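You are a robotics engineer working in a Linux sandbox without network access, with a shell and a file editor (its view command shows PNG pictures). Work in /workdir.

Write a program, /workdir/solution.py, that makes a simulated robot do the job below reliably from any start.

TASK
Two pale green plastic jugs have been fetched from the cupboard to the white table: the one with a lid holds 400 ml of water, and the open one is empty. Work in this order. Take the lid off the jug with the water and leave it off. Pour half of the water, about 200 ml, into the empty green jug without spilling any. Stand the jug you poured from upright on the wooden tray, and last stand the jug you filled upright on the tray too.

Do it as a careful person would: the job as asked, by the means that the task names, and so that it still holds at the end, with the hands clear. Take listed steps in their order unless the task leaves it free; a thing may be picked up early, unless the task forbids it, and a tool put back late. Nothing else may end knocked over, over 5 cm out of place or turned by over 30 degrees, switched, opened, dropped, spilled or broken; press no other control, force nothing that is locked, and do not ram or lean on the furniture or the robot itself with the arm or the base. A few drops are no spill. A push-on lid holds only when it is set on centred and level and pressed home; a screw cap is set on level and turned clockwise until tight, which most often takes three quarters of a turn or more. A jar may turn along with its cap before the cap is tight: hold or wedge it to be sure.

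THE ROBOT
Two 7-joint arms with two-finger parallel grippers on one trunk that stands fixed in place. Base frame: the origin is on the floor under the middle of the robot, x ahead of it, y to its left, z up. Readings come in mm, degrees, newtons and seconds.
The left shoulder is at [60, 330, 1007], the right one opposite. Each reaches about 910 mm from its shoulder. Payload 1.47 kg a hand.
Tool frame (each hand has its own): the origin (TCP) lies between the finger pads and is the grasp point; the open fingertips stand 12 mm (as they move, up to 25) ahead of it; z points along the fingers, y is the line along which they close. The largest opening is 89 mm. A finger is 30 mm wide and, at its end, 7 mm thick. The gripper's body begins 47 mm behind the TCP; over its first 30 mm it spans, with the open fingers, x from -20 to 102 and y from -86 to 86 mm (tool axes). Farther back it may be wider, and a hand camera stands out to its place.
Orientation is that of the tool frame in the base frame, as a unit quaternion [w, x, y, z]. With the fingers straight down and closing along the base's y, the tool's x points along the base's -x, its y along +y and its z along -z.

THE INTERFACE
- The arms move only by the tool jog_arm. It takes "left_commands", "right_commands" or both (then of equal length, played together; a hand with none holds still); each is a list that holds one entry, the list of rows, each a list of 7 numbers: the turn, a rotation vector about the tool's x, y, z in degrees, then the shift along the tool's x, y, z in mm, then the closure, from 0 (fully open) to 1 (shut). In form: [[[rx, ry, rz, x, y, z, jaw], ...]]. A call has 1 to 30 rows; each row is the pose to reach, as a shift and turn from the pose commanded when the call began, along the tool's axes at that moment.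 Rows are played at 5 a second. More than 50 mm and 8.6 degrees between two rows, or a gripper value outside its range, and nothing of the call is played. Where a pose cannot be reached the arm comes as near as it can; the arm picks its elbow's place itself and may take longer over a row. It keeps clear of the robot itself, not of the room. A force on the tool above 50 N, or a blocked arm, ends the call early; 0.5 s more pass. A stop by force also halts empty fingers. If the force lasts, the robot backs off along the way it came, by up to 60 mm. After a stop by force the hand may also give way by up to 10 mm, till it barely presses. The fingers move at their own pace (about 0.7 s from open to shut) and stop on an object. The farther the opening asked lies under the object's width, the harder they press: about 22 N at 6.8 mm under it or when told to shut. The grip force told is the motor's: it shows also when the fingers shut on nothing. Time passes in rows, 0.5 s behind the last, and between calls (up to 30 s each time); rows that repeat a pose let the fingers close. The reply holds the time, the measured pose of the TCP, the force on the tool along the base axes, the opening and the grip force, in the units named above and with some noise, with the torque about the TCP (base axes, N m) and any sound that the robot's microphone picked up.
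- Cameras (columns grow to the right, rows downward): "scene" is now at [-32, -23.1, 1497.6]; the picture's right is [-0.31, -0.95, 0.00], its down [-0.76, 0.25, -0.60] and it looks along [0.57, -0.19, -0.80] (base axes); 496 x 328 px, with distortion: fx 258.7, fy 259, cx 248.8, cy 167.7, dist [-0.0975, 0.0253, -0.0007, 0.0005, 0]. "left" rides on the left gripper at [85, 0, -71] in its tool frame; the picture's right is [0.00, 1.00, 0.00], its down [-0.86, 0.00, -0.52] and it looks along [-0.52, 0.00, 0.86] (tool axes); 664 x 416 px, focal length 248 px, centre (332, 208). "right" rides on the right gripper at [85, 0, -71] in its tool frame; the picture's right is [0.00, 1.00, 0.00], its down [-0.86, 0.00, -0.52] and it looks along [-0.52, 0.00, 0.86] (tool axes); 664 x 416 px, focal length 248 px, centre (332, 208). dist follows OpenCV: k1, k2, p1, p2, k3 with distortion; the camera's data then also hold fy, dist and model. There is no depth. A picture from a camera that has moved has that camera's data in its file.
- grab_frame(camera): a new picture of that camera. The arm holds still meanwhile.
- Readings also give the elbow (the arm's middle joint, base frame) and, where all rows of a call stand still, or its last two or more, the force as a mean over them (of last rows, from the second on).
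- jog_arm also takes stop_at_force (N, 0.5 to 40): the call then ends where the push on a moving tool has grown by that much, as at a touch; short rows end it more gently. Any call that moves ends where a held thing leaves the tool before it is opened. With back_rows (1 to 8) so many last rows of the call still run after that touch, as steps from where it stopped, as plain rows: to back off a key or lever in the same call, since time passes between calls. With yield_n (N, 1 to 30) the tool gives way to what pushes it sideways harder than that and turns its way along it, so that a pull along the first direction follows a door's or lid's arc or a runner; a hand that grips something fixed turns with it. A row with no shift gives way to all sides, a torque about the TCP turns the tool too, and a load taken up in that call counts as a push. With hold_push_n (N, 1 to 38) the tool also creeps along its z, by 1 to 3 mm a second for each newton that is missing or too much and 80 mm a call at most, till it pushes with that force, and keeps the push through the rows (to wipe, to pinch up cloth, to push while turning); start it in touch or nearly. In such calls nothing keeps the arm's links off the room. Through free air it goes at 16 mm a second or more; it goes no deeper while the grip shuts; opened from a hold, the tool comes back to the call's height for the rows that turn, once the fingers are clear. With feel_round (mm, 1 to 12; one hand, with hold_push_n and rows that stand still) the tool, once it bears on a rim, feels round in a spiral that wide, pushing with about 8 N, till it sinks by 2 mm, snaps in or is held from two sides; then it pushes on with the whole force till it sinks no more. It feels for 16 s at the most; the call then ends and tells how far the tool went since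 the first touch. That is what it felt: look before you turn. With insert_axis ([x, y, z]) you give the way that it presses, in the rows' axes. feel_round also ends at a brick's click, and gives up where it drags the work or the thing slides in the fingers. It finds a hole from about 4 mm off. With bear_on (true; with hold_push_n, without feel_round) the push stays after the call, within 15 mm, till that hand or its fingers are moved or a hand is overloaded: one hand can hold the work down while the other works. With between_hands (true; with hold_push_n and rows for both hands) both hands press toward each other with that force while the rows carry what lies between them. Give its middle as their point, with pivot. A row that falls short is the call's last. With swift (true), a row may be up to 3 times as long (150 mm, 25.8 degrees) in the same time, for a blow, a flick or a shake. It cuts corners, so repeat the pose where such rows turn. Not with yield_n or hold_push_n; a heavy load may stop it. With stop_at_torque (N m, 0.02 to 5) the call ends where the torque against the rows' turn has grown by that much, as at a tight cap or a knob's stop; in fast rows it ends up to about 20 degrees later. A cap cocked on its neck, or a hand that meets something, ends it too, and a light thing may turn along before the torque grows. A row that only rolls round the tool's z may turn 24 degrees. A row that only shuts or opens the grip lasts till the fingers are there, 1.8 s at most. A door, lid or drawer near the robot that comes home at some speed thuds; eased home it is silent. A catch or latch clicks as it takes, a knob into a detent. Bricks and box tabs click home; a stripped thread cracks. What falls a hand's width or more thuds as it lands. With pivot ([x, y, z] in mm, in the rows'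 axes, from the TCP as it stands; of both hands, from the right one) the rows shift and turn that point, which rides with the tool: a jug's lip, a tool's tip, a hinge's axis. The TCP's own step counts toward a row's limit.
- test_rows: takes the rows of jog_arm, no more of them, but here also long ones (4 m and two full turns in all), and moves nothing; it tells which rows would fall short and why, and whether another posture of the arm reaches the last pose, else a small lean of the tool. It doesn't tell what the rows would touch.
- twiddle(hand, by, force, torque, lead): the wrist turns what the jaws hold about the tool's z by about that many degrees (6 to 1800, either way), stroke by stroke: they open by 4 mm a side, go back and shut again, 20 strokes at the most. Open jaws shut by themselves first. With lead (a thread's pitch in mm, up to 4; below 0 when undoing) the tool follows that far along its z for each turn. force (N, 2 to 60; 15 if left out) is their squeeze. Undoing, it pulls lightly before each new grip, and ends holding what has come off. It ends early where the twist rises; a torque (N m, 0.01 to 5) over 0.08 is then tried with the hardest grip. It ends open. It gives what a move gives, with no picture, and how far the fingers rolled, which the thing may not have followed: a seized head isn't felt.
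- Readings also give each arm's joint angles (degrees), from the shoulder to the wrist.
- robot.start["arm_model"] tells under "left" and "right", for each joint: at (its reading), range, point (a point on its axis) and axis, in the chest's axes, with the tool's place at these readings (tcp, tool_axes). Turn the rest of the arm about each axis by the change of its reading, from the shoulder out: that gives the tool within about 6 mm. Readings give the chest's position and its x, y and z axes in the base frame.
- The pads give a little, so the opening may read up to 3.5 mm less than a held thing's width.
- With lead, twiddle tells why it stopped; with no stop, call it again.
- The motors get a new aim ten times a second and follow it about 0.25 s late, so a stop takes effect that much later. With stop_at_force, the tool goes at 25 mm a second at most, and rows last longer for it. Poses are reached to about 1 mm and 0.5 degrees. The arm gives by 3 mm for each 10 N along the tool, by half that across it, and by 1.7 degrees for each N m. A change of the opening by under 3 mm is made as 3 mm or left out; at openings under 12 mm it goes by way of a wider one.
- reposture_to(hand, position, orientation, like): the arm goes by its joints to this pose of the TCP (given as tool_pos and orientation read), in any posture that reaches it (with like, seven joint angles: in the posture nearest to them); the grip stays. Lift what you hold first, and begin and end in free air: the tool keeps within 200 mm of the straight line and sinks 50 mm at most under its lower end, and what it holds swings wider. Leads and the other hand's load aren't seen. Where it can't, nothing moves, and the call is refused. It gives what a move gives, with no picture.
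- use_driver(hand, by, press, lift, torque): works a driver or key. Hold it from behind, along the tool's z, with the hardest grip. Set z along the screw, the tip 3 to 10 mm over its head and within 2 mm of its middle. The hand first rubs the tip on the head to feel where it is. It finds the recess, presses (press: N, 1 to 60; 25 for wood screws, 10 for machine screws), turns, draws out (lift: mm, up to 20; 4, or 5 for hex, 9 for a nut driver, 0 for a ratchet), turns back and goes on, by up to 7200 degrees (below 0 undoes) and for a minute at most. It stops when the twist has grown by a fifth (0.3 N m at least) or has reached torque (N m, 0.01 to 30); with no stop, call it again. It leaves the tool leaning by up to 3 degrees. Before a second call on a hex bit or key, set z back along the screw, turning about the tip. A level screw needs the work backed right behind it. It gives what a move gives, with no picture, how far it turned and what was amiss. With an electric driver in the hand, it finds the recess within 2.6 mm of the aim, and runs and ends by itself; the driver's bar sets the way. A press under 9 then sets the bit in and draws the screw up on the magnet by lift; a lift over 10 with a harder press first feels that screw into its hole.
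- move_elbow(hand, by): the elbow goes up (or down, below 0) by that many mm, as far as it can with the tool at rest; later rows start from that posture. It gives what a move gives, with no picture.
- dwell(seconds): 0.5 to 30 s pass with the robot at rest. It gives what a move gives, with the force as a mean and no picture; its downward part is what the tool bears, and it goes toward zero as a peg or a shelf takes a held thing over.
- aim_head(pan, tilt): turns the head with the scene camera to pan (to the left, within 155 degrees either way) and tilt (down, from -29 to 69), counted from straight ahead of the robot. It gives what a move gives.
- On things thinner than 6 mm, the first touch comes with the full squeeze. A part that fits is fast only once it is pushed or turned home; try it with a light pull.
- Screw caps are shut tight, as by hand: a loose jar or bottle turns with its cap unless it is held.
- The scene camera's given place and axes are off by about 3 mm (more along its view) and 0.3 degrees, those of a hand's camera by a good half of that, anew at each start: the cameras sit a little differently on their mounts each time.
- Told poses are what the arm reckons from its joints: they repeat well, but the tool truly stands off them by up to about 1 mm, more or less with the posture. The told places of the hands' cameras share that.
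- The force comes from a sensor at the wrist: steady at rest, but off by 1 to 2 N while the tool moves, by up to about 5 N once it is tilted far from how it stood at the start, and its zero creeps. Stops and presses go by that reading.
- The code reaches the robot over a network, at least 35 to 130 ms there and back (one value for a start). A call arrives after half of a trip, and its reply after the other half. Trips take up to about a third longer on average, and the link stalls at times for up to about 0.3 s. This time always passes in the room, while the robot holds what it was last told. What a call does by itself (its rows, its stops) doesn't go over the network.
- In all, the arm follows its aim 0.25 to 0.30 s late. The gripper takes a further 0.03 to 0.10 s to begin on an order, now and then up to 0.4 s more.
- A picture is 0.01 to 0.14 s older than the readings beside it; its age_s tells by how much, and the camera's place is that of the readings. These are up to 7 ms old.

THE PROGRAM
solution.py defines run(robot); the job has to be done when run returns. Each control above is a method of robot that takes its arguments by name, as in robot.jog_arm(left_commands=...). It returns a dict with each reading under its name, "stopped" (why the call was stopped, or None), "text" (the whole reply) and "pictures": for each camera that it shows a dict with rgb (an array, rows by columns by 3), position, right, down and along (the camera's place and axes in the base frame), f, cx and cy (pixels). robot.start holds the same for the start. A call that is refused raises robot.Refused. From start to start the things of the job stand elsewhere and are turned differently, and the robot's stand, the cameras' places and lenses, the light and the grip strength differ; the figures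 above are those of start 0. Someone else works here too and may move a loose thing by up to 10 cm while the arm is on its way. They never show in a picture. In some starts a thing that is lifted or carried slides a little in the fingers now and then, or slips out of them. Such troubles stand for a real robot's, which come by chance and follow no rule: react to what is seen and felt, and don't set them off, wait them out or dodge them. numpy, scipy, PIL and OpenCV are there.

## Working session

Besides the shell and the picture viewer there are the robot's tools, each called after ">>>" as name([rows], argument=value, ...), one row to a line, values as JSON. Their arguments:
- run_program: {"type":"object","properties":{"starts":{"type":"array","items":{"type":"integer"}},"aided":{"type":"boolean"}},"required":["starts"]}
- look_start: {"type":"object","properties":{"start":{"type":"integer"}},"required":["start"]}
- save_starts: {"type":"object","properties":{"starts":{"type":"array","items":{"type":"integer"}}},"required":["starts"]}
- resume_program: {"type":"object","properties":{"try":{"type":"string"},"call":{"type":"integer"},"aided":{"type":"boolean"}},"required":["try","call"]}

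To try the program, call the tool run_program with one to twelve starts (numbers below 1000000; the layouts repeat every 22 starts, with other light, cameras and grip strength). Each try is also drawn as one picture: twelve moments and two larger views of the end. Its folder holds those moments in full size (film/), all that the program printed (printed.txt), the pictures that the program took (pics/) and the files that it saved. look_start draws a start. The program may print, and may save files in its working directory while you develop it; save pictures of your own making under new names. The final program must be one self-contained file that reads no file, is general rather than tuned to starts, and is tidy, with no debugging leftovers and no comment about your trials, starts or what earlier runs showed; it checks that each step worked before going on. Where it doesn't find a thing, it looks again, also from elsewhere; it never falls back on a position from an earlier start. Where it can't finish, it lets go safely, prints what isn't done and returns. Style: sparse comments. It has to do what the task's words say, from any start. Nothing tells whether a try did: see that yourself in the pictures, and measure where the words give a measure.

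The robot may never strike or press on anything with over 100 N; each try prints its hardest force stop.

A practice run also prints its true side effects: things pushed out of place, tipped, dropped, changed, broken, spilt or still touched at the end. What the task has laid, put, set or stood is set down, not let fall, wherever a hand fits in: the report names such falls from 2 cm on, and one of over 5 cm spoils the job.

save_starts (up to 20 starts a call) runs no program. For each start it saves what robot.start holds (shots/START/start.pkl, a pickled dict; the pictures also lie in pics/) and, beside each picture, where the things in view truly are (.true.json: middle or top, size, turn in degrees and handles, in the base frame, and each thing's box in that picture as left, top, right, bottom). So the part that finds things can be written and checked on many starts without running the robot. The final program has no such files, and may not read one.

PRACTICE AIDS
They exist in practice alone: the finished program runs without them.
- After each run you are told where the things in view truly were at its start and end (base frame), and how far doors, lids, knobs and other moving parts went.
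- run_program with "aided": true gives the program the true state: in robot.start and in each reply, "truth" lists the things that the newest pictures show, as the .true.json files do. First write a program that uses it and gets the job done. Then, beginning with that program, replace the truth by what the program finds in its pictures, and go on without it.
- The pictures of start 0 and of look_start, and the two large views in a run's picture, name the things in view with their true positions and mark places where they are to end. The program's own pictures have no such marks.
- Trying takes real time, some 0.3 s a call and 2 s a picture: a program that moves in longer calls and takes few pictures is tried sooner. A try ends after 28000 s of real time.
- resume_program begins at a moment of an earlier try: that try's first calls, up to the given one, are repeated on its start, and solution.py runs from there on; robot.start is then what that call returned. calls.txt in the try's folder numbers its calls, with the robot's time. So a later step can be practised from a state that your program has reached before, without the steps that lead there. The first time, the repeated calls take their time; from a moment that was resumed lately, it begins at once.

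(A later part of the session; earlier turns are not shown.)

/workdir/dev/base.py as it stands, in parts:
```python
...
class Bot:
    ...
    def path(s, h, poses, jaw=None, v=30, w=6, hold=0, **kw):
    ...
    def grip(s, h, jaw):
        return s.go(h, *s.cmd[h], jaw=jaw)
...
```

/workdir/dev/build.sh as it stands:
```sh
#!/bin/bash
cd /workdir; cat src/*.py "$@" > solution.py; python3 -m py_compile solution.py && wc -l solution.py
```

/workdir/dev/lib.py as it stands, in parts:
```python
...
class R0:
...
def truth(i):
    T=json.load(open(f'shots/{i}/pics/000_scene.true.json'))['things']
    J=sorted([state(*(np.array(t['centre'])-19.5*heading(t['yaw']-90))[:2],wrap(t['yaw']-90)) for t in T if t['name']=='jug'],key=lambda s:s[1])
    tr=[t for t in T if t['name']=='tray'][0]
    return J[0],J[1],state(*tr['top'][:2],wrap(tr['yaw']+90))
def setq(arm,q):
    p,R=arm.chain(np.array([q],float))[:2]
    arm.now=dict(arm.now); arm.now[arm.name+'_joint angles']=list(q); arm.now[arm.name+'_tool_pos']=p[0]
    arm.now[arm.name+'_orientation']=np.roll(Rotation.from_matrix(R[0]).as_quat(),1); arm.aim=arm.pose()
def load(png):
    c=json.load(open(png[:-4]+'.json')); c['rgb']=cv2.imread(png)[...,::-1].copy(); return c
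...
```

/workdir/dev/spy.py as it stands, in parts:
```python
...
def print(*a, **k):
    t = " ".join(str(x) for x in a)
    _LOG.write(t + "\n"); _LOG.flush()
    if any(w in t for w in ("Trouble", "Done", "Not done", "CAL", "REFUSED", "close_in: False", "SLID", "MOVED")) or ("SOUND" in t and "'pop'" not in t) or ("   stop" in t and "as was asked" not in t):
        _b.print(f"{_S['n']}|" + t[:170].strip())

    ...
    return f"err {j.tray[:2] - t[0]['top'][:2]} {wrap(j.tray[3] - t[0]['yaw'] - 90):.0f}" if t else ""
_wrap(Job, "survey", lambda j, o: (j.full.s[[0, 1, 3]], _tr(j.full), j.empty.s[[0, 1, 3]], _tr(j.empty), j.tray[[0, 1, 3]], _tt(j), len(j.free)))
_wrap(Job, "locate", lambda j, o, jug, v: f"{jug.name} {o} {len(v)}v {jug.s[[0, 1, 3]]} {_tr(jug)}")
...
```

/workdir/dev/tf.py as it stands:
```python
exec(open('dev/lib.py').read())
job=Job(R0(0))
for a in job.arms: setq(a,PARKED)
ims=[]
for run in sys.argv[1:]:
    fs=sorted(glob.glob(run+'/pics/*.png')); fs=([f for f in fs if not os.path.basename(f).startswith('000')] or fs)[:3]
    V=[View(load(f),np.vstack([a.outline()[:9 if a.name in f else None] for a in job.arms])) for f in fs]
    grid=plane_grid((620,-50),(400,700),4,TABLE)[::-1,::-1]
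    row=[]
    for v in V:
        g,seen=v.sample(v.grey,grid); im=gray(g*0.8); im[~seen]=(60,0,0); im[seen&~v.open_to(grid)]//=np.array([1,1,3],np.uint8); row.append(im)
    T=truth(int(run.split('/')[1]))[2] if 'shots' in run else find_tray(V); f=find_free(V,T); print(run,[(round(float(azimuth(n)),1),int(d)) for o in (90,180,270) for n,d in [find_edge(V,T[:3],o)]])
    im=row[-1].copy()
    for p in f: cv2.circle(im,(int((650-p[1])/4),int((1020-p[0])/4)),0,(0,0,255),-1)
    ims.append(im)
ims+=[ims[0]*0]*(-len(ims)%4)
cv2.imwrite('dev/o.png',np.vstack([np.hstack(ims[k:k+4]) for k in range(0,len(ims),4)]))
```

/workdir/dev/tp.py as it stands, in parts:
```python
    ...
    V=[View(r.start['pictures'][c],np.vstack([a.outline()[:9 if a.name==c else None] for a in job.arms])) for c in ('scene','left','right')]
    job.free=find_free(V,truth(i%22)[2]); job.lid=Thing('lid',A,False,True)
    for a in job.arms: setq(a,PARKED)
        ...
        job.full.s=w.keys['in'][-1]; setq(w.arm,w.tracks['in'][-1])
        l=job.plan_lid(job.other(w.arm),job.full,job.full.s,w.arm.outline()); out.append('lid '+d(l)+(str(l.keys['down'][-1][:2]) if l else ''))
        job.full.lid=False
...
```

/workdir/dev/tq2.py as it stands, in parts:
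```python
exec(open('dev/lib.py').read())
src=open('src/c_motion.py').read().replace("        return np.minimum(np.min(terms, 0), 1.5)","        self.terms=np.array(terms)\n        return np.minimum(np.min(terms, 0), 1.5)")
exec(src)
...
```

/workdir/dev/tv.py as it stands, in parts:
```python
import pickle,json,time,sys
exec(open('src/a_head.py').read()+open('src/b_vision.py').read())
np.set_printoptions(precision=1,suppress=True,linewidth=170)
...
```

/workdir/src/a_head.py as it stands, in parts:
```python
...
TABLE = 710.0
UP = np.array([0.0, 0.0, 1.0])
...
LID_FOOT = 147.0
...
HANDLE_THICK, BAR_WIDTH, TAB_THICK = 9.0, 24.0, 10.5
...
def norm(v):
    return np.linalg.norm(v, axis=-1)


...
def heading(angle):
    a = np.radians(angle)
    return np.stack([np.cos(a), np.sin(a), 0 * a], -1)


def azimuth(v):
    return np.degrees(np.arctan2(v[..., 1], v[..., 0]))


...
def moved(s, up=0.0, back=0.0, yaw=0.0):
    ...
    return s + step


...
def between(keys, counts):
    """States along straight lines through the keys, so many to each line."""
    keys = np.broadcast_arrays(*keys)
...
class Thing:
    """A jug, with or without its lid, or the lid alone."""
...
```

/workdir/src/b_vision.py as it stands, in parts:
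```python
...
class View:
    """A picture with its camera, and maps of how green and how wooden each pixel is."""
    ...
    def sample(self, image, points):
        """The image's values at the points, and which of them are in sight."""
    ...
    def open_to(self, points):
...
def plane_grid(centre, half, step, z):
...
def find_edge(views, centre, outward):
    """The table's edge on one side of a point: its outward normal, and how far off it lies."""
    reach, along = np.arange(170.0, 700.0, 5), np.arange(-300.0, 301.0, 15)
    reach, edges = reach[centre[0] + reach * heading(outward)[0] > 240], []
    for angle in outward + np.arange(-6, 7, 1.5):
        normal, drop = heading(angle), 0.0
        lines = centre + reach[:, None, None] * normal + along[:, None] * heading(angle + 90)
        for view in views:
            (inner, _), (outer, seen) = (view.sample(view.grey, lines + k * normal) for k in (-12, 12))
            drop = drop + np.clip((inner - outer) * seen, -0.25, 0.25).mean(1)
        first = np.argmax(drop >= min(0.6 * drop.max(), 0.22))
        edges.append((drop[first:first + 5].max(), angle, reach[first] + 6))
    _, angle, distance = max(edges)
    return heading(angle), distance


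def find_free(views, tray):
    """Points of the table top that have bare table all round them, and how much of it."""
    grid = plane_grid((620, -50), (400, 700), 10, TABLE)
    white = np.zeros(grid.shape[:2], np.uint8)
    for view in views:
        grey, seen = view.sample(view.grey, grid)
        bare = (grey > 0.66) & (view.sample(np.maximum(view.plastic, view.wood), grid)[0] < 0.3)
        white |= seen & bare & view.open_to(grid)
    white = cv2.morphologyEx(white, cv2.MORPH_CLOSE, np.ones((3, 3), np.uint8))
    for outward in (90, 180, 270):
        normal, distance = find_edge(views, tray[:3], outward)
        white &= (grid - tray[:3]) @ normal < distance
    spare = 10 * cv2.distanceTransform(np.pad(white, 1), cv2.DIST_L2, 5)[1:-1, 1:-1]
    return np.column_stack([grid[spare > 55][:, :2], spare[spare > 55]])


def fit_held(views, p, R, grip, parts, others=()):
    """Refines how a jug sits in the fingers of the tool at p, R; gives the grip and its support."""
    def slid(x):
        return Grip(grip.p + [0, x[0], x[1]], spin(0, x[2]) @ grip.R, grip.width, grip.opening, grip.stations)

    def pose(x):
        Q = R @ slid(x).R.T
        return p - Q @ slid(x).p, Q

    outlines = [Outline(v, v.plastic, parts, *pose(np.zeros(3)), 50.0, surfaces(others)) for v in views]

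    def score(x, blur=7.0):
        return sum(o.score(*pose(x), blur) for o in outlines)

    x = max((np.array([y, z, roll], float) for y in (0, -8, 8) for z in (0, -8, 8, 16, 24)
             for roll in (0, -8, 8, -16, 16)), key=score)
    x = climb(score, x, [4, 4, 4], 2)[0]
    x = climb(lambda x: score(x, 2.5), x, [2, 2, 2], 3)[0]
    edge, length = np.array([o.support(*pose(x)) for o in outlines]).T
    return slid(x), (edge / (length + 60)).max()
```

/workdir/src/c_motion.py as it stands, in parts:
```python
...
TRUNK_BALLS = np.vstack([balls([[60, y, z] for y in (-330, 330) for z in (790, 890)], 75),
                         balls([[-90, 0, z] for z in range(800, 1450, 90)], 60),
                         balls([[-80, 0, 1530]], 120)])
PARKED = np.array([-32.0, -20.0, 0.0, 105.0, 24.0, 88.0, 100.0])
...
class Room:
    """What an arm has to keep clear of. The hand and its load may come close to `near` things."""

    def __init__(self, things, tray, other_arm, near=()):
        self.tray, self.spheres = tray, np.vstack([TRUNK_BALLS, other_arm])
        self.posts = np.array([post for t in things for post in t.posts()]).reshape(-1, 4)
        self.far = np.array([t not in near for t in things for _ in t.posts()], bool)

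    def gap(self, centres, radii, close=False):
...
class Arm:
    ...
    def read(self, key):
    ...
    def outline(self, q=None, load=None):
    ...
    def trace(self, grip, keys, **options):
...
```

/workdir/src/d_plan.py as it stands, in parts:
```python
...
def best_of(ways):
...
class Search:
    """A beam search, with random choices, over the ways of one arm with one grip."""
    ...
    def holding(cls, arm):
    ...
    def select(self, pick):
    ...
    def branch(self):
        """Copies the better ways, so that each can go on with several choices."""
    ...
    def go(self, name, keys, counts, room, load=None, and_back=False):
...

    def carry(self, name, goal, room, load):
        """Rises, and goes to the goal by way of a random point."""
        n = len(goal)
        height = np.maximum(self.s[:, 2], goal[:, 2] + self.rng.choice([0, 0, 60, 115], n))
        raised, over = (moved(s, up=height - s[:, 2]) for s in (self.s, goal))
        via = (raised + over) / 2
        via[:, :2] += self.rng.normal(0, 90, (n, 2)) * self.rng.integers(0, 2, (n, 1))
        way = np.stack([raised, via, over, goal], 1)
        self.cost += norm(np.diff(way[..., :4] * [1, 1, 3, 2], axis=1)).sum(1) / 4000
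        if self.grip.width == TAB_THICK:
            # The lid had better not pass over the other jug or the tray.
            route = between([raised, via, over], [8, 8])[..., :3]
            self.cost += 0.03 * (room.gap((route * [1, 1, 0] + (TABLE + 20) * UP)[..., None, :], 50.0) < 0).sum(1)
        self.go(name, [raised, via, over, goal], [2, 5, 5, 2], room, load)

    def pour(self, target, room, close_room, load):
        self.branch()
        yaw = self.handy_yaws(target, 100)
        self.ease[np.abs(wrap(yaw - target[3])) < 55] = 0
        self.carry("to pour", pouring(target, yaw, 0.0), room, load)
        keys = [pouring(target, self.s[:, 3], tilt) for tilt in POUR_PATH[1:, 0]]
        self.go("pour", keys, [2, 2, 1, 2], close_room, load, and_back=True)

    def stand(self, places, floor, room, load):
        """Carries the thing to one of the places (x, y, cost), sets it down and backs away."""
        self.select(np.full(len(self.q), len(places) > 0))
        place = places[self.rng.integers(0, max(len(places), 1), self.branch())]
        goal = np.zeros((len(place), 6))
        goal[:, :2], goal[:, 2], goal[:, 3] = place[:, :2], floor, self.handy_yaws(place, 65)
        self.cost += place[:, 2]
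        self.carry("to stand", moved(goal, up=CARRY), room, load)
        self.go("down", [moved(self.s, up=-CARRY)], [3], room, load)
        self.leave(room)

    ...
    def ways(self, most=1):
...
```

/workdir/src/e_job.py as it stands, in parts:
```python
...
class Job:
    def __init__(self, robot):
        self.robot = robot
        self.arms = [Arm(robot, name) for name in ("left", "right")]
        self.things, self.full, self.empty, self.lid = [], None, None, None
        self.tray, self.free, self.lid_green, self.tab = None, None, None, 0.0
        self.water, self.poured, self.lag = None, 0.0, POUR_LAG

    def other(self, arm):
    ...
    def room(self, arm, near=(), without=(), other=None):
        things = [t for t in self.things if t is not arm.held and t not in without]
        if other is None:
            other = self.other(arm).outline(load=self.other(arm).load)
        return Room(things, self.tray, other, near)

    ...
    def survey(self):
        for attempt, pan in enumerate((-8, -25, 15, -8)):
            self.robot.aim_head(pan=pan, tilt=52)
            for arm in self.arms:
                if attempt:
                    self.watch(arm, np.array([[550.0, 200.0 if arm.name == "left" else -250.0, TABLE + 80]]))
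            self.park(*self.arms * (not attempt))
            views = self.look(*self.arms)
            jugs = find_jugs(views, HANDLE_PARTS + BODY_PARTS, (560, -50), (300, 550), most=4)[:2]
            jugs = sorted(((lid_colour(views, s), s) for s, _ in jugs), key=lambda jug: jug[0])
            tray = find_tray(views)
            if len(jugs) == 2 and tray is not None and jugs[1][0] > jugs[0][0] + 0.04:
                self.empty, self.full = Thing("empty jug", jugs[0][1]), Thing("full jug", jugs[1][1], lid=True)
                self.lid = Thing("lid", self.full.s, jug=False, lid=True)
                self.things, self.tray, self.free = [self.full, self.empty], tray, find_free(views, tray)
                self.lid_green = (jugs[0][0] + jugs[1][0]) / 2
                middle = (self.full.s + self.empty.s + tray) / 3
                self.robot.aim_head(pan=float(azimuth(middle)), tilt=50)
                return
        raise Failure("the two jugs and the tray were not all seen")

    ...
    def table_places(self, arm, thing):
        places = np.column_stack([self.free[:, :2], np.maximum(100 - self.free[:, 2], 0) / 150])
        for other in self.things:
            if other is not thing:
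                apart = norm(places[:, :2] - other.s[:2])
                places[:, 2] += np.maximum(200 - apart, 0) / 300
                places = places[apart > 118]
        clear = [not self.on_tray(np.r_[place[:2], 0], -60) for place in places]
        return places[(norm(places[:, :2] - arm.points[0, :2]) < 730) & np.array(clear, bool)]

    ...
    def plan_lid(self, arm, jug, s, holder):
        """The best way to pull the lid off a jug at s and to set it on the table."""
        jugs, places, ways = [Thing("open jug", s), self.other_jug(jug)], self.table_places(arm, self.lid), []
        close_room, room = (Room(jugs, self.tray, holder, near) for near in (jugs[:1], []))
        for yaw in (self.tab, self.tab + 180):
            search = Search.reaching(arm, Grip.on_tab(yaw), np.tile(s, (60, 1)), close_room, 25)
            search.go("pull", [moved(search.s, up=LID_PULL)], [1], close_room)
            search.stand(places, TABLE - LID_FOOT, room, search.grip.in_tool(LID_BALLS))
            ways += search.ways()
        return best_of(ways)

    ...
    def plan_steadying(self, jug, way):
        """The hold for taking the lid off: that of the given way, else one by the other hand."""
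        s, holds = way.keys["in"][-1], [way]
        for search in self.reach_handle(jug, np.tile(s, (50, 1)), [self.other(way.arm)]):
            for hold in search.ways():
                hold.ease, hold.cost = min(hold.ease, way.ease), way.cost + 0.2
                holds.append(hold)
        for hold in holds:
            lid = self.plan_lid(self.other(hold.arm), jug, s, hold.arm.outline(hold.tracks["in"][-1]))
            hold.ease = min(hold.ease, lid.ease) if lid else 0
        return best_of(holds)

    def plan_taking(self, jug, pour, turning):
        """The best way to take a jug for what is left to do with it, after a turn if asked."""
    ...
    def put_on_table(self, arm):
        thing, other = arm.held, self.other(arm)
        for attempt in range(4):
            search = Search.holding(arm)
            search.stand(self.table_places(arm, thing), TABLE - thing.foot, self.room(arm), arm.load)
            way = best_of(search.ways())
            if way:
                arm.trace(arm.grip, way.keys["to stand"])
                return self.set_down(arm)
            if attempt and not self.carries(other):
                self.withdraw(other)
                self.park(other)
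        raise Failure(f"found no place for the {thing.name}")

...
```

```bash
cd /workdir; python3 - <<'E'
import re
def sub(f,a,b):
    s=open(f).read(); assert s.count(a)==1,(f,a,s.count(a)); open(f,'w').write(s.replace(a,b))
f='src/b_vision.py'
s=open(f).read()
i=s.index('def find_free'); j=s.index('def fit_held')
s=s[:i]+'''class Table:
    """The table's near edges, and its free points: x, y, and how far all round them it is bare."""

    def __init__(self, views, tray):
        self.edges = [find_edge(views, tray[:3], outward) for outward in (90, 180, 270)]
        grid = plane_grid((620, -50), (400, 700), 10, TABLE)
        white = np.zeros(grid.shape[:2], np.uint8)
        for view in views:
            grey, seen = view.sample(view.grey, grid)
            bare = (grey > 0.66) & (view.sample(np.maximum(view.plastic, view.wood), grid)[0] < 0.3)
            white |= seen & bare & view.open_to(grid)
        white = cv2.morphologyEx(white, cv2.MORPH_CLOSE, np.ones((3, 3), np.uint8)) & (self.inside(grid) > 0)
        spare = 10 * cv2.distanceTransform(np.pad(white, 1), cv2.DIST_L2, 5)[1:-1, 1:-1]
        self.free = np.column_stack([grid[spare > 55][:, :2], spare[spare > 55]])

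    def inside(self, points):
        return np.min([offset - points[..., :2] @ normal[:2] for normal, offset in self.edges], 0)


'''+s[j:]
open(f,'w').write(s)
sub(f,'its outward normal, and how far off it lies."""','its outward normal, and its offset along that."""')
sub(f,'    return heading(angle), distance\n','    return heading(angle), distance + centre @ heading(angle)\n')
f='src/c_motion.py'
sub(f,'''    def __init__(self, things, tray, other_arm, near=()):
        self.tray, self.spheres = tray, np.vstack([TRUNK_BALLS, other_arm])''','''    def __init__(self, things, tray, table, other_arm, near=()):
        self.tray, self.table, self.spheres = tray, table, np.vstack([TRUNK_BALLS, other_arm])''')
f='src/d_plan.py'
s=open(f).read()
i=s.index('    def carry(self'); j=s.index('    def pour(self')
s=s[:i]+'''    def carry(self, name, goal, room, load):
        """Rises, and goes to the goal by way of a random point; best low and well over the table."""
        n = len(goal)
        height = np.maximum(self.s[:, 2], goal[:, 2] + self.rng.choice([0, 0, 60, 115], n))
        raised, over = (moved(s, up=height - s[:, 2]) for s in (self.s, goal))
        via = (raised + over) / 2
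        via[:, :2] += self.rng.normal(0, 90, (n, 2)) * self.rng.integers(0, 2, (n, 1))
        over[:, 2] -= (height - goal[:, 2]) * self.rng.integers(0, 2, n)
        steps = np.diff(np.stack([raised, via, over, goal], 1)[..., :4], axis=1)
        route = between([raised, via, over], [8, 8])[..., :3]
        self.cost += (norm(steps * [1, 1, 0, 2]).sum(1) + 3 * (height - goal[:, 2]) + over[:, 2] - goal[:, 2]) / 4000
        brink = np.maximum(1 - room.table.inside(route) / 170, 0).mean(1)
        if self.grip.width == TAB_THICK:
            above_things = room.gap((route * [1, 1, 0] + (TABLE + 20) * UP)[..., None, :], 50.0) < 0
            self.cost += 1.5 * brink + 0.5 * above_things.mean(1) + norm(steps[..., :2]).sum(1) / 2000
        self.cost += 0.15 * brink
        self.go(name, [raised, via, over, goal], [2, 5, 5, 2], room, load)

'''+s[j:]
open(f,'w').write(s)
f='src/e_job.py'
sub(f,'self.tray, self.free, self.lid_green','self.tray, self.table, self.lid_green')
sub(f,'return Room(things, self.tray, other, near)','return Room(things, self.tray, self.table, other, near)')
sub(f,'self.things, self.tray, self.free = [self.full, self.empty], tray, find_free(views, tray)','self.things, self.tray, self.table = [self.full, self.empty], tray, Table(views, tray)')
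sub(f,'''        places = np.column_stack([self.free[:, :2], np.maximum(100 - self.free[:, 2], 0) / 150])
''','''        free = self.table.free
        places = np.column_stack([free[:, :2], np.maximum(90 - free[:, 2], 0) / 150])
''')
sub(f,'np.maximum(200 - apart, 0) / 300','np.maximum(170 - apart, 0) / 400')
sub(f,'Room(jugs, self.tray, holder, near)','Room(jugs, self.tray, self.table, holder, near)')
sub(f,'''            hold.ease = min(hold.ease, lid.ease) if lid else 0
''','''            hold.ease, hold.cost = (min(hold.ease, lid.ease), hold.cost + lid.cost / 2) if lid else (0, 0)
''')
sub(f,'arm.trace(arm.grip, way.keys["to stand"])\n','arm.trace(arm.grip, way.keys["to stand"], speed=80)\n')
sub('dev/tp.py','job.free=find_free(V,truth(i%22)[2])','job.table=Table(V,truth(i%22)[2])')
sub('dev/tp.py',"(str(l.keys['down'][-1][:2]) if l else '')","(str(l.keys['down'][-1][:2])+f\" c{l.cost:.2f} in {job.table.inside(between(list(l.keys['to stand']),[5]*4)).min():.0f}/{job.table.inside(job.full.s):.0f} len {norm(np.diff(l.keys['to stand'][:,:2],axis=0)).sum():.0f}\" if l else '')")
sub('dev/spy.py','len(j.free)','len(j.table.free)')
E
(python3 dev/tp.py 0 1 2 3 4 5 6 7 8 9 10 > /tmp/a.txt 2>&1 &  python3 dev/tp.py 11 12 13 14 15 16 17 18 19 20 21 > /tmp/b.txt 2>&1; wait); cat /tmp/a.txt /tmp/b.txt | cut -c1-250
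```

```text
0 A [ 580. -308. -120.] B [ 583. -118.   86.] | l+1 e0.69 T(r+0* e1.00 to -155) | lid r+0 e1.00[570.  80.] c0.87 in 166/176 len 388 | pour -142 at [-10.  95.] | B r+1 e1.00 T(r+0* e1.00 to -143) | 27s
1 A [ 500. -183.  109.] B [483.  10. 160.] | l-1 e0.67 | lid r+0 e1.00[ 680. -340.] c0.60 in 124/141 len 238 | pour 12 at [30. 85.] | B l+1 e1.00 | 20s
2 A [ 474. -107. -109.] B [558.  91. -74.] | l+1 e0.72 | lid r+0 e1.00[ 600. -230.] c0.76 in 65/65 len 204 | pour -137 at [10. 85.] | B l+1 e1.00 | 27s
3 A [ 487. -263.  127.] B [525.  27. -12.] | l+1* e1.00 T(r+0* e1.00 to -146) | lid r+0 e1.00[ 540. -120.] c0.80 in 83/83 len 278 | re r-1 e1.00 | pour -134 at [ -20. -115.] | B l-1 e1.00 | 34s
4 A [ 391. -215.   -5.] B [401.  34. -16.] | l+1* e0.97 T(r+0* e1.00 to -123) | lid r+0 e1.00[ 660. -390.] c0.67 in 36/36 len 336 | re r-1 e1.00 | pour -131 at [ 10. -85.] | B l-1 e1.00 | 27s
5 A [ 514. -202.  128.] B [491.   3.  24.] | l+1* e1.00 T(r+0* e1.00 to -152) | lid r+0 e1.00[ 610. -360.] c0.43 in 149/149 len 185 | re r-1 e1.00 | pour -133 at [  20. -105.] | B l-1 e1.00 | 32s
6 A [ 404. -104.  -76.] B [577.  18. -85.] | l+1 e1.00 T(l+0* e1.00 to 139) | lid r+0 e1.00[ 670. -400.] c0.68 in 46/46 len 453 | pour 164 at [ 20. 115.] | B l+1 e1.00 | 38s
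7 A [ 508. -256.  -84.] B [524. -18. 126.] | l-1 e0.92 T(r+0* e1.00 to 80) | lid r+0 e1.00[ 530. -420.] c0.59 in 132/145 len 202 | pour 2 at [30. 75.] | B l-1 e1.00 | 28s
8 A [ 442. -252.   81.] B [451.  18.  30.] | l-1 e0.77 | lid r+0 e1.00[ 660. -350.] c0.57 in 88/88 len 239 | pour 139 at [ 50. -75.] | B l-1 e0.99 | 10s
9 A [ 530. -260. -120.] B [ 506. -102.   80.] | l+1 e0.78 T(r+0* e1.00 to -156) | lid r+0 e1.00[ 740. -390.] c1.16 in 76/169 len 268 | pour -157 at [19. 85.] | B r-1 e0.94 | 28s
10 A [ 530. -367. -120.] B [ 525. -176.  -92.] | l+1 e0.76 T(r+0* e0.98 to -167) | lid r+0 e1.00[550.  70.] c0.76 in 158/180 len 442 | pour 154 at [-20. 115.] | B r+1 e1.00 T(r+0* e1.00 to -29) | 22s
11 A [ 485. -246. -111.] B [506. -44.  41.] | l+1* e1.00 T(r+0* e1.00 to -171) | lid r+0 e1.00[ 700. -390.] c0.66 in 117/131 len 259 | re r-1 e1.00 | pour -148 at [  0. -75.] | B r-1 e1.00 | 19s
12 A [ 514. -245.   94.] B [ 511.  157. -167.] | l+1 e0.60 T(r+0* e1.00 to -159) | lid r+0 e1.00[ 740. -270.] c0.49 in 151/151 len 227 | pour -75 at [-20.  95.] | B l-1 e1.00 | 24s
13 A [ 530. -326. -120.] B [501. -81. -43.] | l-1 e0.50 T(r+0* e1.00 to 74) | lid r+0 e1.00[ 730. -450.] c1.15 in 61/176 len 290 | pour 47 at [ 0. 85.] | B r+1 e0.91 | 20s
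14 A [ 467. -196.  -54.] B [446.   6.  16.] | r+1 e0.76 | lid l+0 e0.76[510. 190.] c1.35 in 58/58 len 443 | pour -44 at [10. 95.] | B r+1 e1.00 | 9s
15 A [ 530. -314. -120.] B [514. -52. -71.] | l+1* e0.80 T(r+0* e1.00 to -152) | lid r+0 e1.00[570.  90.] c0.88 in 176/176 len 411 | re r-1 e1.00 | pour -146 at [ -10. -115.] | B l+1 e0.97 | 31s
16 A [ 525. -261.   41.] B [592.  32. 179.] | l+1 e0.75 T(r+0* e1.00 to -157) | lid r+0 e0.97[ 600. -110.] c1.46 in -24/-24 len 218 | pour -124 at [40. 85.] | B r-1 e1.00 | 31s
17 A [ 454. -290.   80.] B [454. -92.  25.] | l+1* e1.00 T(r+0* e1.00 to -164) | lid r+0 e1.00[ 660. -440.] c0.73 in 91/91 len 255 | re r-1 e1.00 | pour -146 at [ 40. -85.] | B l-1 e1.00 | 31s
18 A [ 530. -324. -120.] B [533. -75. -99.] | l+1* e0.85 T(r+0* e1.00 to -162) | lid r+0 e1.00[ 620. -450.] c1.25 in 60/171 len 210 | re l+1 e1.00 | pour 144 at [ 30. 115.] | B l+1 e0.91 | 31s
19 A [ 503. -210. -102.] B [513.  -4.  90.] | l+1* e1.00 T(r+0* e1.00 to -168) | lid r+0 e1.00[ 640. -380.] c0.79 in 81/144 len 218 | re r-1 e1.00 | pour -142 at [ -10. -105.] | B r-1 e1.00 | 38s
20 A [ 532. -258. -150.] B [533.  15. -35.] | l+1* e1.00 | lid r+0 e1.00[ 730. -420.] c0.82 in 95/119 len 256 | re r-1 e1.00 | pour -141 at [   0. -105.] | B r+1 e0.94 | 33s
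21 A [ 437. -271. -126.] B [ 442.   74. -165.] | l-1 e0.60 T(r+0* e1.00 to 55) | lid r+0 e1.00[ 620. -390.] c0.55 in 74/74 len 311 | pour 25 at [-10.  85.] | B r-1 e1.00 | 26s
```

```bash
cd /workdir; python3 - <<'E'
def sub(f,a,b):
    s=open(f).read(); assert s.count(a)==1,(f,a,s.count(a)); open(f,'w').write(s.replace(a,b))
sub('src/e_job.py','''            hold.ease, hold.cost = (min(hold.ease, lid.ease), hold.cost + lid.cost / 2) if lid else (0, 0)
''','''            hold.ease = min(hold.ease, lid.ease) if lid else 0
            hold.cost += max(lid.cost - 0.6, 0) / 4 if lid else 0
''')
sub('src/d_plan.py','1.5 * brink + 0.5','1.2 * brink + 0.5')
s=open('dev/tf.py').read()
s=s.replace("f=find_free(V,T); print(run,[(round(float(azimuth(n)),1),int(d)) for o in (90,180,270) for n,d in [find_edge(V,T[:3],o)]])","tb=Table(V,T); f=tb.free; print(run,[(round(float(azimuth(n)),1),int(d)) for n,d in tb.edges], int(tb.edges[0][1]+tb.edges[2][1]))")
open('dev/tf.py','w').write(s)
E
python3 dev/tf.py runs/020_start* runs/019_* runs/018_* 2>&1 | cut -c1-150
```

```text
runs/020_start10 [(90.0, 240), (180.0, -352), (-91.5, 541)] 781
runs/020_start11 [(90.0, 294), (180.0, -359), (-90.0, 507)] 802
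runs/020_start12 [(90.0, 291), (-178.5, -353), (-90.0, 510)] 802
runs/020_start13 [(90.0, 291), (180.0, -357), (-90.0, 515)] 807
runs/020_start14 [(90.0, 293), (180.0, -402), (-87.0, 547)] 840
runs/020_start15 [(90.0, 291), (180.0, -357), (-91.5, 490)] 781
runs/020_start16 [(90.0, 291), (178.5, -410), (-90.0, 510)] 801
runs/020_start17 [(90.0, 243), (180.0, -355), (-91.5, 538)] 781
runs/020_start21 [(90.0, 242), (-178.5, -352), (-91.5, 542)] 784
runs/020_start4 [(90.0, 243), (180.0, -366), (-88.5, 581)] 824
runs/020_start6 [(90.0, 242), (180.0, -353), (-90.0, 559)] 802
runs/020_start9 [(90.0, 340), (-178.5, -354), (-90.0, 461)] 802
runs/019_start3 [(90.0, 294), (180.0, -403), (-90.0, 507)] 801
runs/019_start5 [(90.0, 238), (-178.5, -356), (-88.5, 585)] 823
runs/019_start8 [(90.0, 294), (-178.5, -354), (-90.0, 512)] 807
runs/018_start1 [(90.0, 343), (180.0, -356), (-90.0, 453)] 797
runs/018_start2 [(90.0, 443), (180.0, -408), (-91.5, 337)] 780
runs/018_start3 [(90.0, 294), (180.0, -403), (-90.0, 507)] 801
runs/018_start4 [(90.0, 244), (180.0, -365), (-88.5, 580)] 824
runs/018_start5 [(90.0, 237), (-178.5, -359), (-88.5, 581)] 818
runs/018_start6 [(90.0, 242), (178.5, -351), (-90.0, 559)] 802
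runs/018_start7 [(90.0, 242), (180.0, -360), (-90.0, 559)] 802
runs/018_start8 [(90.0, 290), (180.0, -355), (-88.5, 532)] 822
```

```bash
cd /workdir; dev/build.sh dev/spy.py
```

```text
1554 solution.py
```

>>> run_program(starts=[13], aided=true)

```text
start 13: the program ran to its end; ended at 503 s after 288 calls; force stops 0; side effects: none; picture: runs/023_start13/film.png
truly, at the start (base frame, mm): jug middle [520.0, -343.0, 797.0], turned -30.0 degrees; jug middle [515.0, -94.0, 797.0], turned 47.0 degrees; tray top [770.0, -176.0, 719.0], turned -90.0 degrees; jug lid middle [530.0, -326.0, 882.0], turned -30.0 degrees
truly, at the end (base frame, mm): jug middle [765.0, -255.0, 806.0], turned -124.0 degrees; jug middle [725.0, -76.0, 806.0], turned -38.0 degrees; tray top [770.0, -176.0, 719.0], turned -90.0 degrees
205|[205 368s] check_grip: SLID [ 93.   10.1 129.5] fit [ 0.  5. 12.] [ 0.  -1.5  0. ] sup 0.77 [ 782.1 -262.1  787.3  146.9    0.     0. ] err [ 0.7 -0.4 -1.2] yaw -0 tilt 1
261|CAL filled jug holds 190; poured 209; water 406; lag 2.7
288|Done.
```

```bash
cd /workdir; grep -n "lid\|SOUND\|weigh\|tip" runs/023_start13/log.txt | cut -c1-170
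```

```text
1:   lid_colour 0.07
2:   lid_colour 0.19
16:[42 79s] weigh: left 0.60
26:   SOUND 57 {'heard': 'pop'}
31:   lid_colour 0.05
32:   lid_colour 0.06
33:   lid at None expected [ 620.3 -459.9]
44:[103 186s] weigh: right -0.71
47:[117 205s] weigh: right 4.06
52:[129 230s] tip: 54.0 poured 0 of 406 lag 3.5 q [ 129.8  -33.2 -122.1  107.1   28.4  108.2  -74.2]
53:[145 252s] weigh: right 4.08
56:[149 255s] tip: 54.0 poured 0 of 406 lag 3.5 q [ 130.2  -33.1 -122.5  106.8   28.5  108.4  -74.2]
57:[150 258s] tip: 61.4 poured 0 of 406 lag 3.5 q [ 135.3  -36.6 -125.1  101.6   29.8  111.2  -64.7]
58:[152 266s] tip: 69.6 poured 0 of 406 lag 3.5 q [ 139.2  -40.5 -126.1   96.3   30.8  113.6  -53.9]
59:[154 277s] tip: 54.0 poured 0 of 406 lag 3.5 q [ 130.8  -33.1 -123.1  106.7   28.8  108.7  -74.2]
60:[170 300s] weigh: right 2.90
63:[174 303s] tip: 54.0 poured 120 of 406 lag 3.1 q [ 130.5  -33.2 -122.7  106.8   28.6  108.6  -74. ]
64:[175 307s] tip: 66.5 poured 120 of 406 lag 3.1 q [ 138.1  -38.8 -126.2   98.1   30.5  113.   -57.9]
65:[176 314s] tip: 73.3 poured 120 of 406 lag 3.1 q [ 141.1  -42.1 -127.    93.9   31.7  114.7  -49.3]
66:[178 325s] tip: 54.0 poured 120 of 406 lag 3.1 q [ 130.8  -33.2 -123.1  106.5   28.7  108.8  -74. ]
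67:[194 348s] weigh: right 2.03
68:[195 354s] tip: 0.0 poured 209 of 406 lag 2.7 q [  99.2  -13.8 -111.7  139.    31.4   89.8 -148.5]
89:[245 433s] weigh: right -0.72
92:[261 455s] weigh: right 1.94
```

View /workdir/runs/023_start13/film.png

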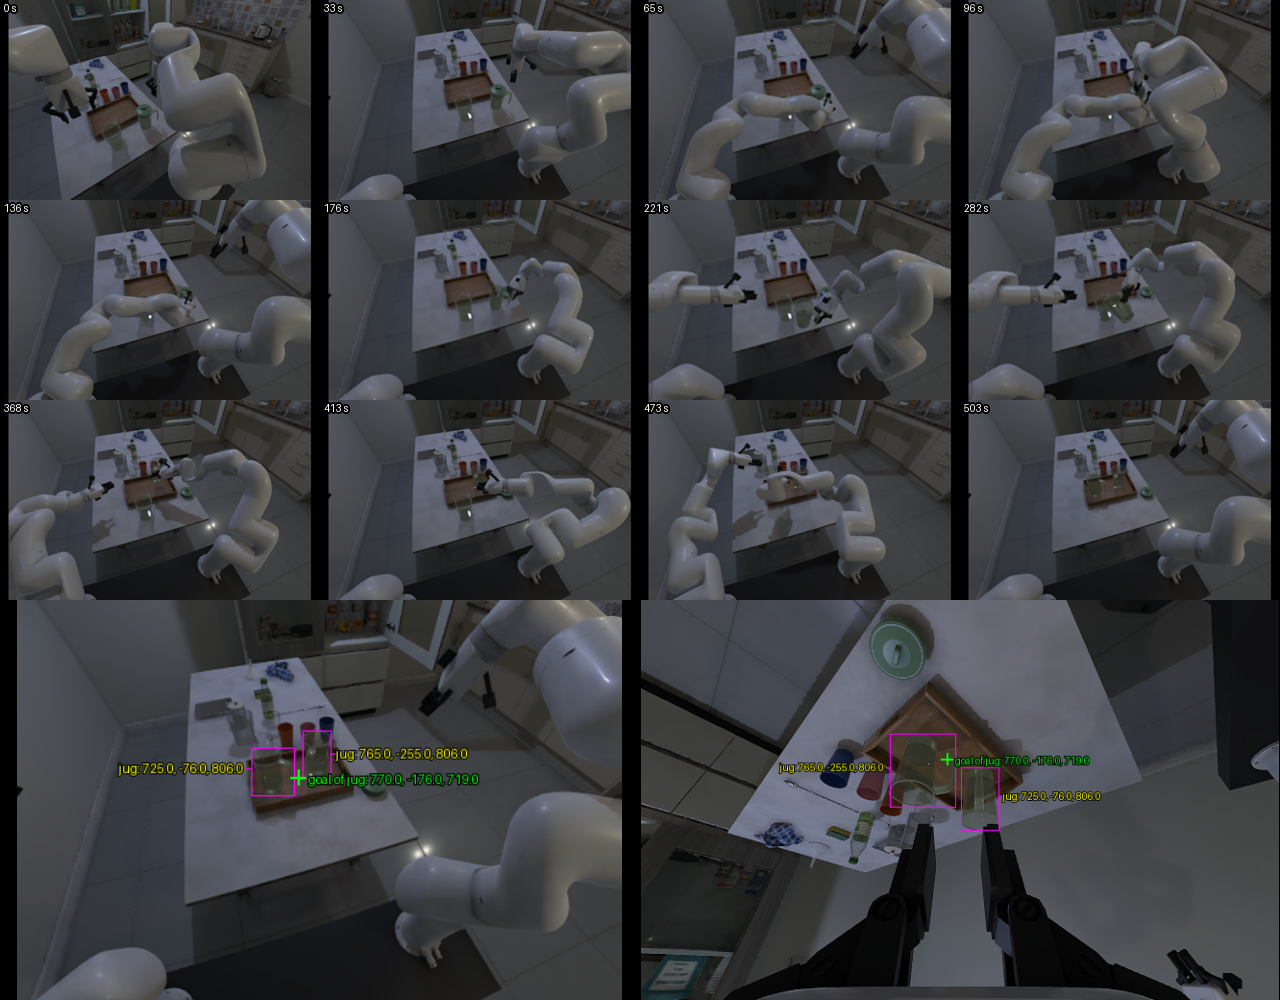

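```bash
cd /workdir; cat > dev/tl.py <<'E'
exec(open('dev/lib.py').read())
def plan(job,jug,pour):
    w=job.plan_taking(jug,pour,False)
    if w is None or w.ease<0.7: w=best_of([w,job.plan_taking(jug,pour,True)])
    return w
for i in map(int,sys.argv[1:]):
    r=R0(i); job=Job(r); A,B,T=truth(i)
    job.full,job.empty=Thing('full',A,lid=True),Thing('empty',B); job.things=[job.full,job.empty]; job.tray=T
    run=sorted(glob.glob(f'runs/0[12][0-9]_start{i}'))[-1]
    for a in job.arms: setq(a,PARKED)
    fs=sorted(glob.glob(run+'/pics/*.png')); fs=[f for f in fs if not os.path.basename(f).startswith('000')][:3]
    V=[View(load(f),np.vstack([a.outline()[:9 if a.name in f else None] for a in job.arms])) for f in fs]
    job.table=Table(V,T); job.lid=Thing('lid',A,False,True)
    w=plan(job,job.full,True)
    job.full.s=w.keys['in'][-1]; setq(w.arm,w.tracks['in'][-1]); arm=job.other(w.arm)
    l=job.plan_lid(arm,job.full,job.full.s,w.arm.outline()); job.full.lid=False
    setq(arm,l.tracks['pull'][-1]); arm.grip,arm.held=l.grip,job.lid; job.lid.s=l.keys['pull'][-1]
    out=[f'{i} A {A[:2].round()} B {B[:2].round()} hold {w.arm.name} e{w.ease:.2f} {"down" in w.keys}']
    for k in range(2):
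        s=Search.holding(arm); s.stand(job.table_places(arm,job.lid),TABLE-LID_FOOT,job.room(arm),arm.load); l=best_of(s.ways())
        out.append('None' if l is None else f"{l.keys['down'][-1][:2]} e{l.ease:.2f} c{l.cost:.2f} in {job.table.inside(between(list(l.keys['to stand']),[5]*4)).min():.0f} end {job.table.inside(l.keys['down'][-1]):.0f} len {norm(np.diff(l.keys['to stand'][:,:2],axis=0)).sum():.0f}")
        setq(w.arm,PARKED)
    print(*out,sep=' | ',flush=True)
E
(python3 dev/tl.py 1 2 3 4 5 6 7 8 9 > /tmp/a.txt 2>&1 &  python3 dev/tl.py 10 11 12 13 14 15 16 17 21 > /tmp/b.txt 2>&1; wait); cat /tmp/a.txt /tmp/b.txt | cut -c1-250
```

```text
1 A [ 500. -183.] B [483.  10.] hold left e0.67 True | [ 710. -310.] e1.00 c0.48 in 144 end 144 len 249 | [ 660. -320.] e1.00 c0.52 in 134 end 134 len 210
2 A [ 474. -107.] B [558.  91.] hold right e0.93 True | [570. 260.] e1.00 c0.87 in 65 end 161 len 439 | [740. 340.] e1.00 c0.92 in 65 end 104 len 537
3 A [ 487. -263.] B [525.  27.] hold left e1.00 False | [ 660. -370.] e1.00 c0.68 in 83 end 135 len 230 | [ 710. -390.] e1.00 c0.72 in 83 end 115 len 257
4 A [ 391. -215.] B [401.  34.] hold right e0.97 True | [450. 180.] e1.00 c1.38 in 26 end 66 len 507 | [460. 170.] e1.00 c1.43 in 26 end 76 len 486
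5 A [ 514. -202.] B [491.   3.] hold left e1.00 False | [ 650. -320.] e1.00 c0.39 in 149 end 246 len 186 | [ 570. -390.] e1.00 c0.43 in 149 end 178 len 288
6 A [ 404. -104.] B [577.  18.] hold left e1.00 True | [ 580. -340.] e1.00 c0.57 in 53 end 221 len 311 | [ 600. -340.] e1.00 c0.51 in 53 end 221 len 364
7 A [ 508. -256.] B [524. -18.] hold left e0.92 True | [ 620. -410.] e1.00 c0.45 in 148 end 148 len 191 | [ 690. -410.] e1.00 c0.50 in 148 end 148 len 248
8 A [ 442. -252.] B [451.  18.] hold left e0.77 True | [ 720. -380.] e1.00 c0.52 in 88 end 132 len 310 | [ 640. -350.] e1.00 c0.49 in 88 end 165 len 222
9 A [ 530. -260.] B [ 506. -102.] hold left e0.62 False | [ 760. -380.] e1.00 c0.85 in 86 end 86 len 271 | [480. 200.] e1.00 c0.74 in 131 end 131 len 469
10 A [ 530. -367.] B [ 525. -176.] hold left e0.76 True | [580.  70.] e1.00 c0.76 in 169 end 169 len 440 | [520.  30.] e1.00 c0.62 in 163 end 166 len 498
11 A [ 485. -246.] B [506. -44.] hold left e1.00 False | [ 690. -380.] e1.00 c0.56 in 124 end 124 len 245 | [ 660. -370.] e1.00 c0.55 in 126 end 134 len 215
12 A [ 514. -245.] B [511. 157.] hold left e0.80 True | [ 700. -270.] e1.00 c0.40 in 158 end 241 len 207 | [ 720. -280.] e1.00 c0.40 in 158 end 231 len 209
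13 A [ 530. -326.] B [501. -81.] hold left e0.63 True | [540.  70.] e1.00 c0.73 in 176 end 186 len 396 | [500. 140.] e1.00 c0.65 in 146 end 146 len 481
14 A [ 467. -196.] B [446.   6.] hold right e0.76 True | [490. 200.] e1.00 c1.10 in 64 end 87 len 435 | [510. 200.] e1.00 c1.15 in 64 end 91 len 475
15 A [ 530. -314.] B [514. -52.] hold left e0.80 False | [ 690. -440.] e1.00 c1.09 in 68 end 68 len 262 | [560. 130.] e1.00 c0.77 in 162 end 162 len 446
16 A [ 525. -261.] B [592.  32.] hold left e0.76 True | [ 710. -370.] e1.00 c0.58 in 116 end 142 len 215 | [ 670. -360.] e1.00 c0.53 in 116 end 152 len 188
17 A [ 454. -290.] B [454. -92.] hold left e1.00 False | [ 640. -430.] e1.00 c0.61 in 95 end 131 len 233 | [ 520. -440.] e1.00 c0.64 in 95 end 121 len 214
21 A [ 437. -271.] B [442.  74.] hold left e0.91 False | [ 520. -420.] e1.00 c0.79 in 74 end 137 len 170 | [ 710. -360.] e1.00 c0.48 in 74 end 202 len 289
```

```bash
cd /workdir; python3 - <<'E'
def sub(f,a,b):
    s=open(f).read(); assert s.count(a)==1,(f,a,s.count(a)); open(f,'w').write(s.replace(a,b))
f='src/e_job.py'
sub(f,'''        places = np.column_stack([free[:, :2], np.maximum(90 - free[:, 2], 0) / 150])
''','''        cramped = np.maximum(90 - free[:, 2], 0) + np.maximum(130 - self.table.inside(free), 0)
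        places = np.column_stack([free[:, :2], cramped / 150])
''')
sub(f,'''            search = Search.holding(arm)
            search.stand(self.table_places(arm, thing), TABLE - thing.foot, self.room(arm), arm.load)
            way = best_of(search.ways())
            if way:
''','''            searches = [Search.holding(arm) for _ in range(3)]
            for search in searches:
                search.stand(self.table_places(arm, thing), TABLE - thing.foot, self.room(arm), arm.load)
            way = best_of(way for search in searches for way in search.ways())
            if way:
''')
f='src/d_plan.py'
sub(f,'''        self.select(np.full(len(self.q), len(places) > 0))
        place = places[self.rng.integers(0, max(len(places), 1), self.branch())]
''','''        if not len(places):
            return self.select(np.zeros(len(self.q), bool))
        liking = np.exp(-places[:, 2] / 0.3)
        place = self.rng.choice(places, self.branch(), p=liking / liking.sum())
''')
E
dev/build.sh dev/spy.py; python3 dev/tl.py 13 15 | cut -c1-200
```

```text
1558 solution.py
13 A [ 530. -326.] B [501. -81.] hold left e1.00 True | [540.  70.] e1.00 c0.68 in 176 end 186 len 417 | [530. 100.] e1.00 c0.63 in 168 end 176 len 427
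15 A [ 530. -314.] B [514. -52.] hold left e0.66 True | [550. 100.] e1.00 c0.66 in 176 end 192 len 416 | [530. 120.] e1.00 c0.67 in 172 end 172 len 448
```

>>> run_program(starts=[4], aided=true)

```text
start 4: the program ran to its end; ended at 771 s after 454 calls; force stops 0; side effects: none; picture: runs/024_start4/film.png
truly, at the start (base frame, mm): jug middle [410.0, -217.0, 797.0], turned 85.0 degrees; jug middle [420.0, 29.0, 797.0], turned 74.0 degrees; tray top [676.0, -30.0, 719.0], turned -90.0 degrees; jug lid middle [391.0, -215.0, 882.0], turned 85.0 degrees
truly, at the end (base frame, mm): jug middle [376.0, -234.0, 797.0], turned -34.0 degrees; jug middle [420.0, 29.0, 797.0], turned 74.0 degrees; tray top [676.0, -30.0, 719.0], turned -90.0 degrees; jug lid middle [387.0, -218.0, 882.0], turned -34.0 degrees
 reposture_to it found no way there; nothing moved
368|REFUSED reposture_to it found no way there; nothing moved
370|REFUSED reposture_to it found no way there; nothing moved
372|REFUSED reposture_to it found no way there; nothing moved
374|REFUSED reposture_to it found no way there; nothing moved
375|REFUSED reposture_to it found no way there; nothing moved
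375|[375 649s] close_in: False l+1 e1.00 c0.72 ['in'] yaw -124 gap 23.7 0.1 F [-0.2 -1.8  2.1]
385|REFUSED reposture_to it found no way there; nothing moved
387|REFUSED reposture_to it found no way there; nothing moved
389|REFUSED reposture_to it found no way there; nothing moved
391|REFUSED reposture_to it found no way there; nothing moved
392|REFUSED reposture_to it found no way there; nothing moved
394|REFUSED reposture_to it found no way there; nothing moved
394|[394 680s] close_in: False l+1 e1.00 c0.73 ['in'] yaw -124 gap 23.7 0.1 F [ 0.  -1.5  1.9]
404|REFUSED reposture_to it found no way there; nothing moved
406|REFUSED reposture_to it found no way there; nothing moved
408|REFUSED reposture_to it found no way there; nothing moved
410|REFUSED reposture_to it found no way there; nothing moved
412|REFUSED reposture_to it found no way there; nothing moved
413|REFUSED reposture_to it found no way there; nothing moved
413|[413 706s] close_in: False l+1 e1.00 c0.70 ['in'] yaw -124 gap 23.7 0.0 F [ 0.  -1.5  2.2]
423|REFUSED reposture_to it found no way there; nothing moved
425|REFUSED reposture_to it found no way there; nothing moved
427|REFUSED reposture_to it found no way there; nothing moved
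429|REFUSED reposture_to it found no way there; nothing moved
431|REFUSED reposture_to it found no way there; nothing moved
432|REFUSED reposture_to it found no way there; nothing moved
432|[432 737s] close_in: False l+1 e1.00 c0.74 ['in'] yaw -124 gap 23.7 0.0 F [-0.1 -1.6  1.8]
442|REFUSED reposture_to it found no way there; nothing moved
444|REFUSED reposture_to it found no way there; nothing moved
446|REFUSED reposture_to it found no way there; nothing moved
448|REFUSED reposture_to it found no way there; nothing moved
450|REFUSED reposture_to it found no way there; nothing moved
451|REFUSED reposture_to it found no way there; nothing moved
451|[451 764s] close_in: False l+1 e1.00 c0.69 ['in'] yaw -124 gap 23.7 0.1 F [ 0.1 -1.5  1.3]
451|Trouble: found no way to take the full jug
454|Not done: take the lid off; pour half of the water; stand the jug poured from on the tray; stand the filled jug on the tray.
```

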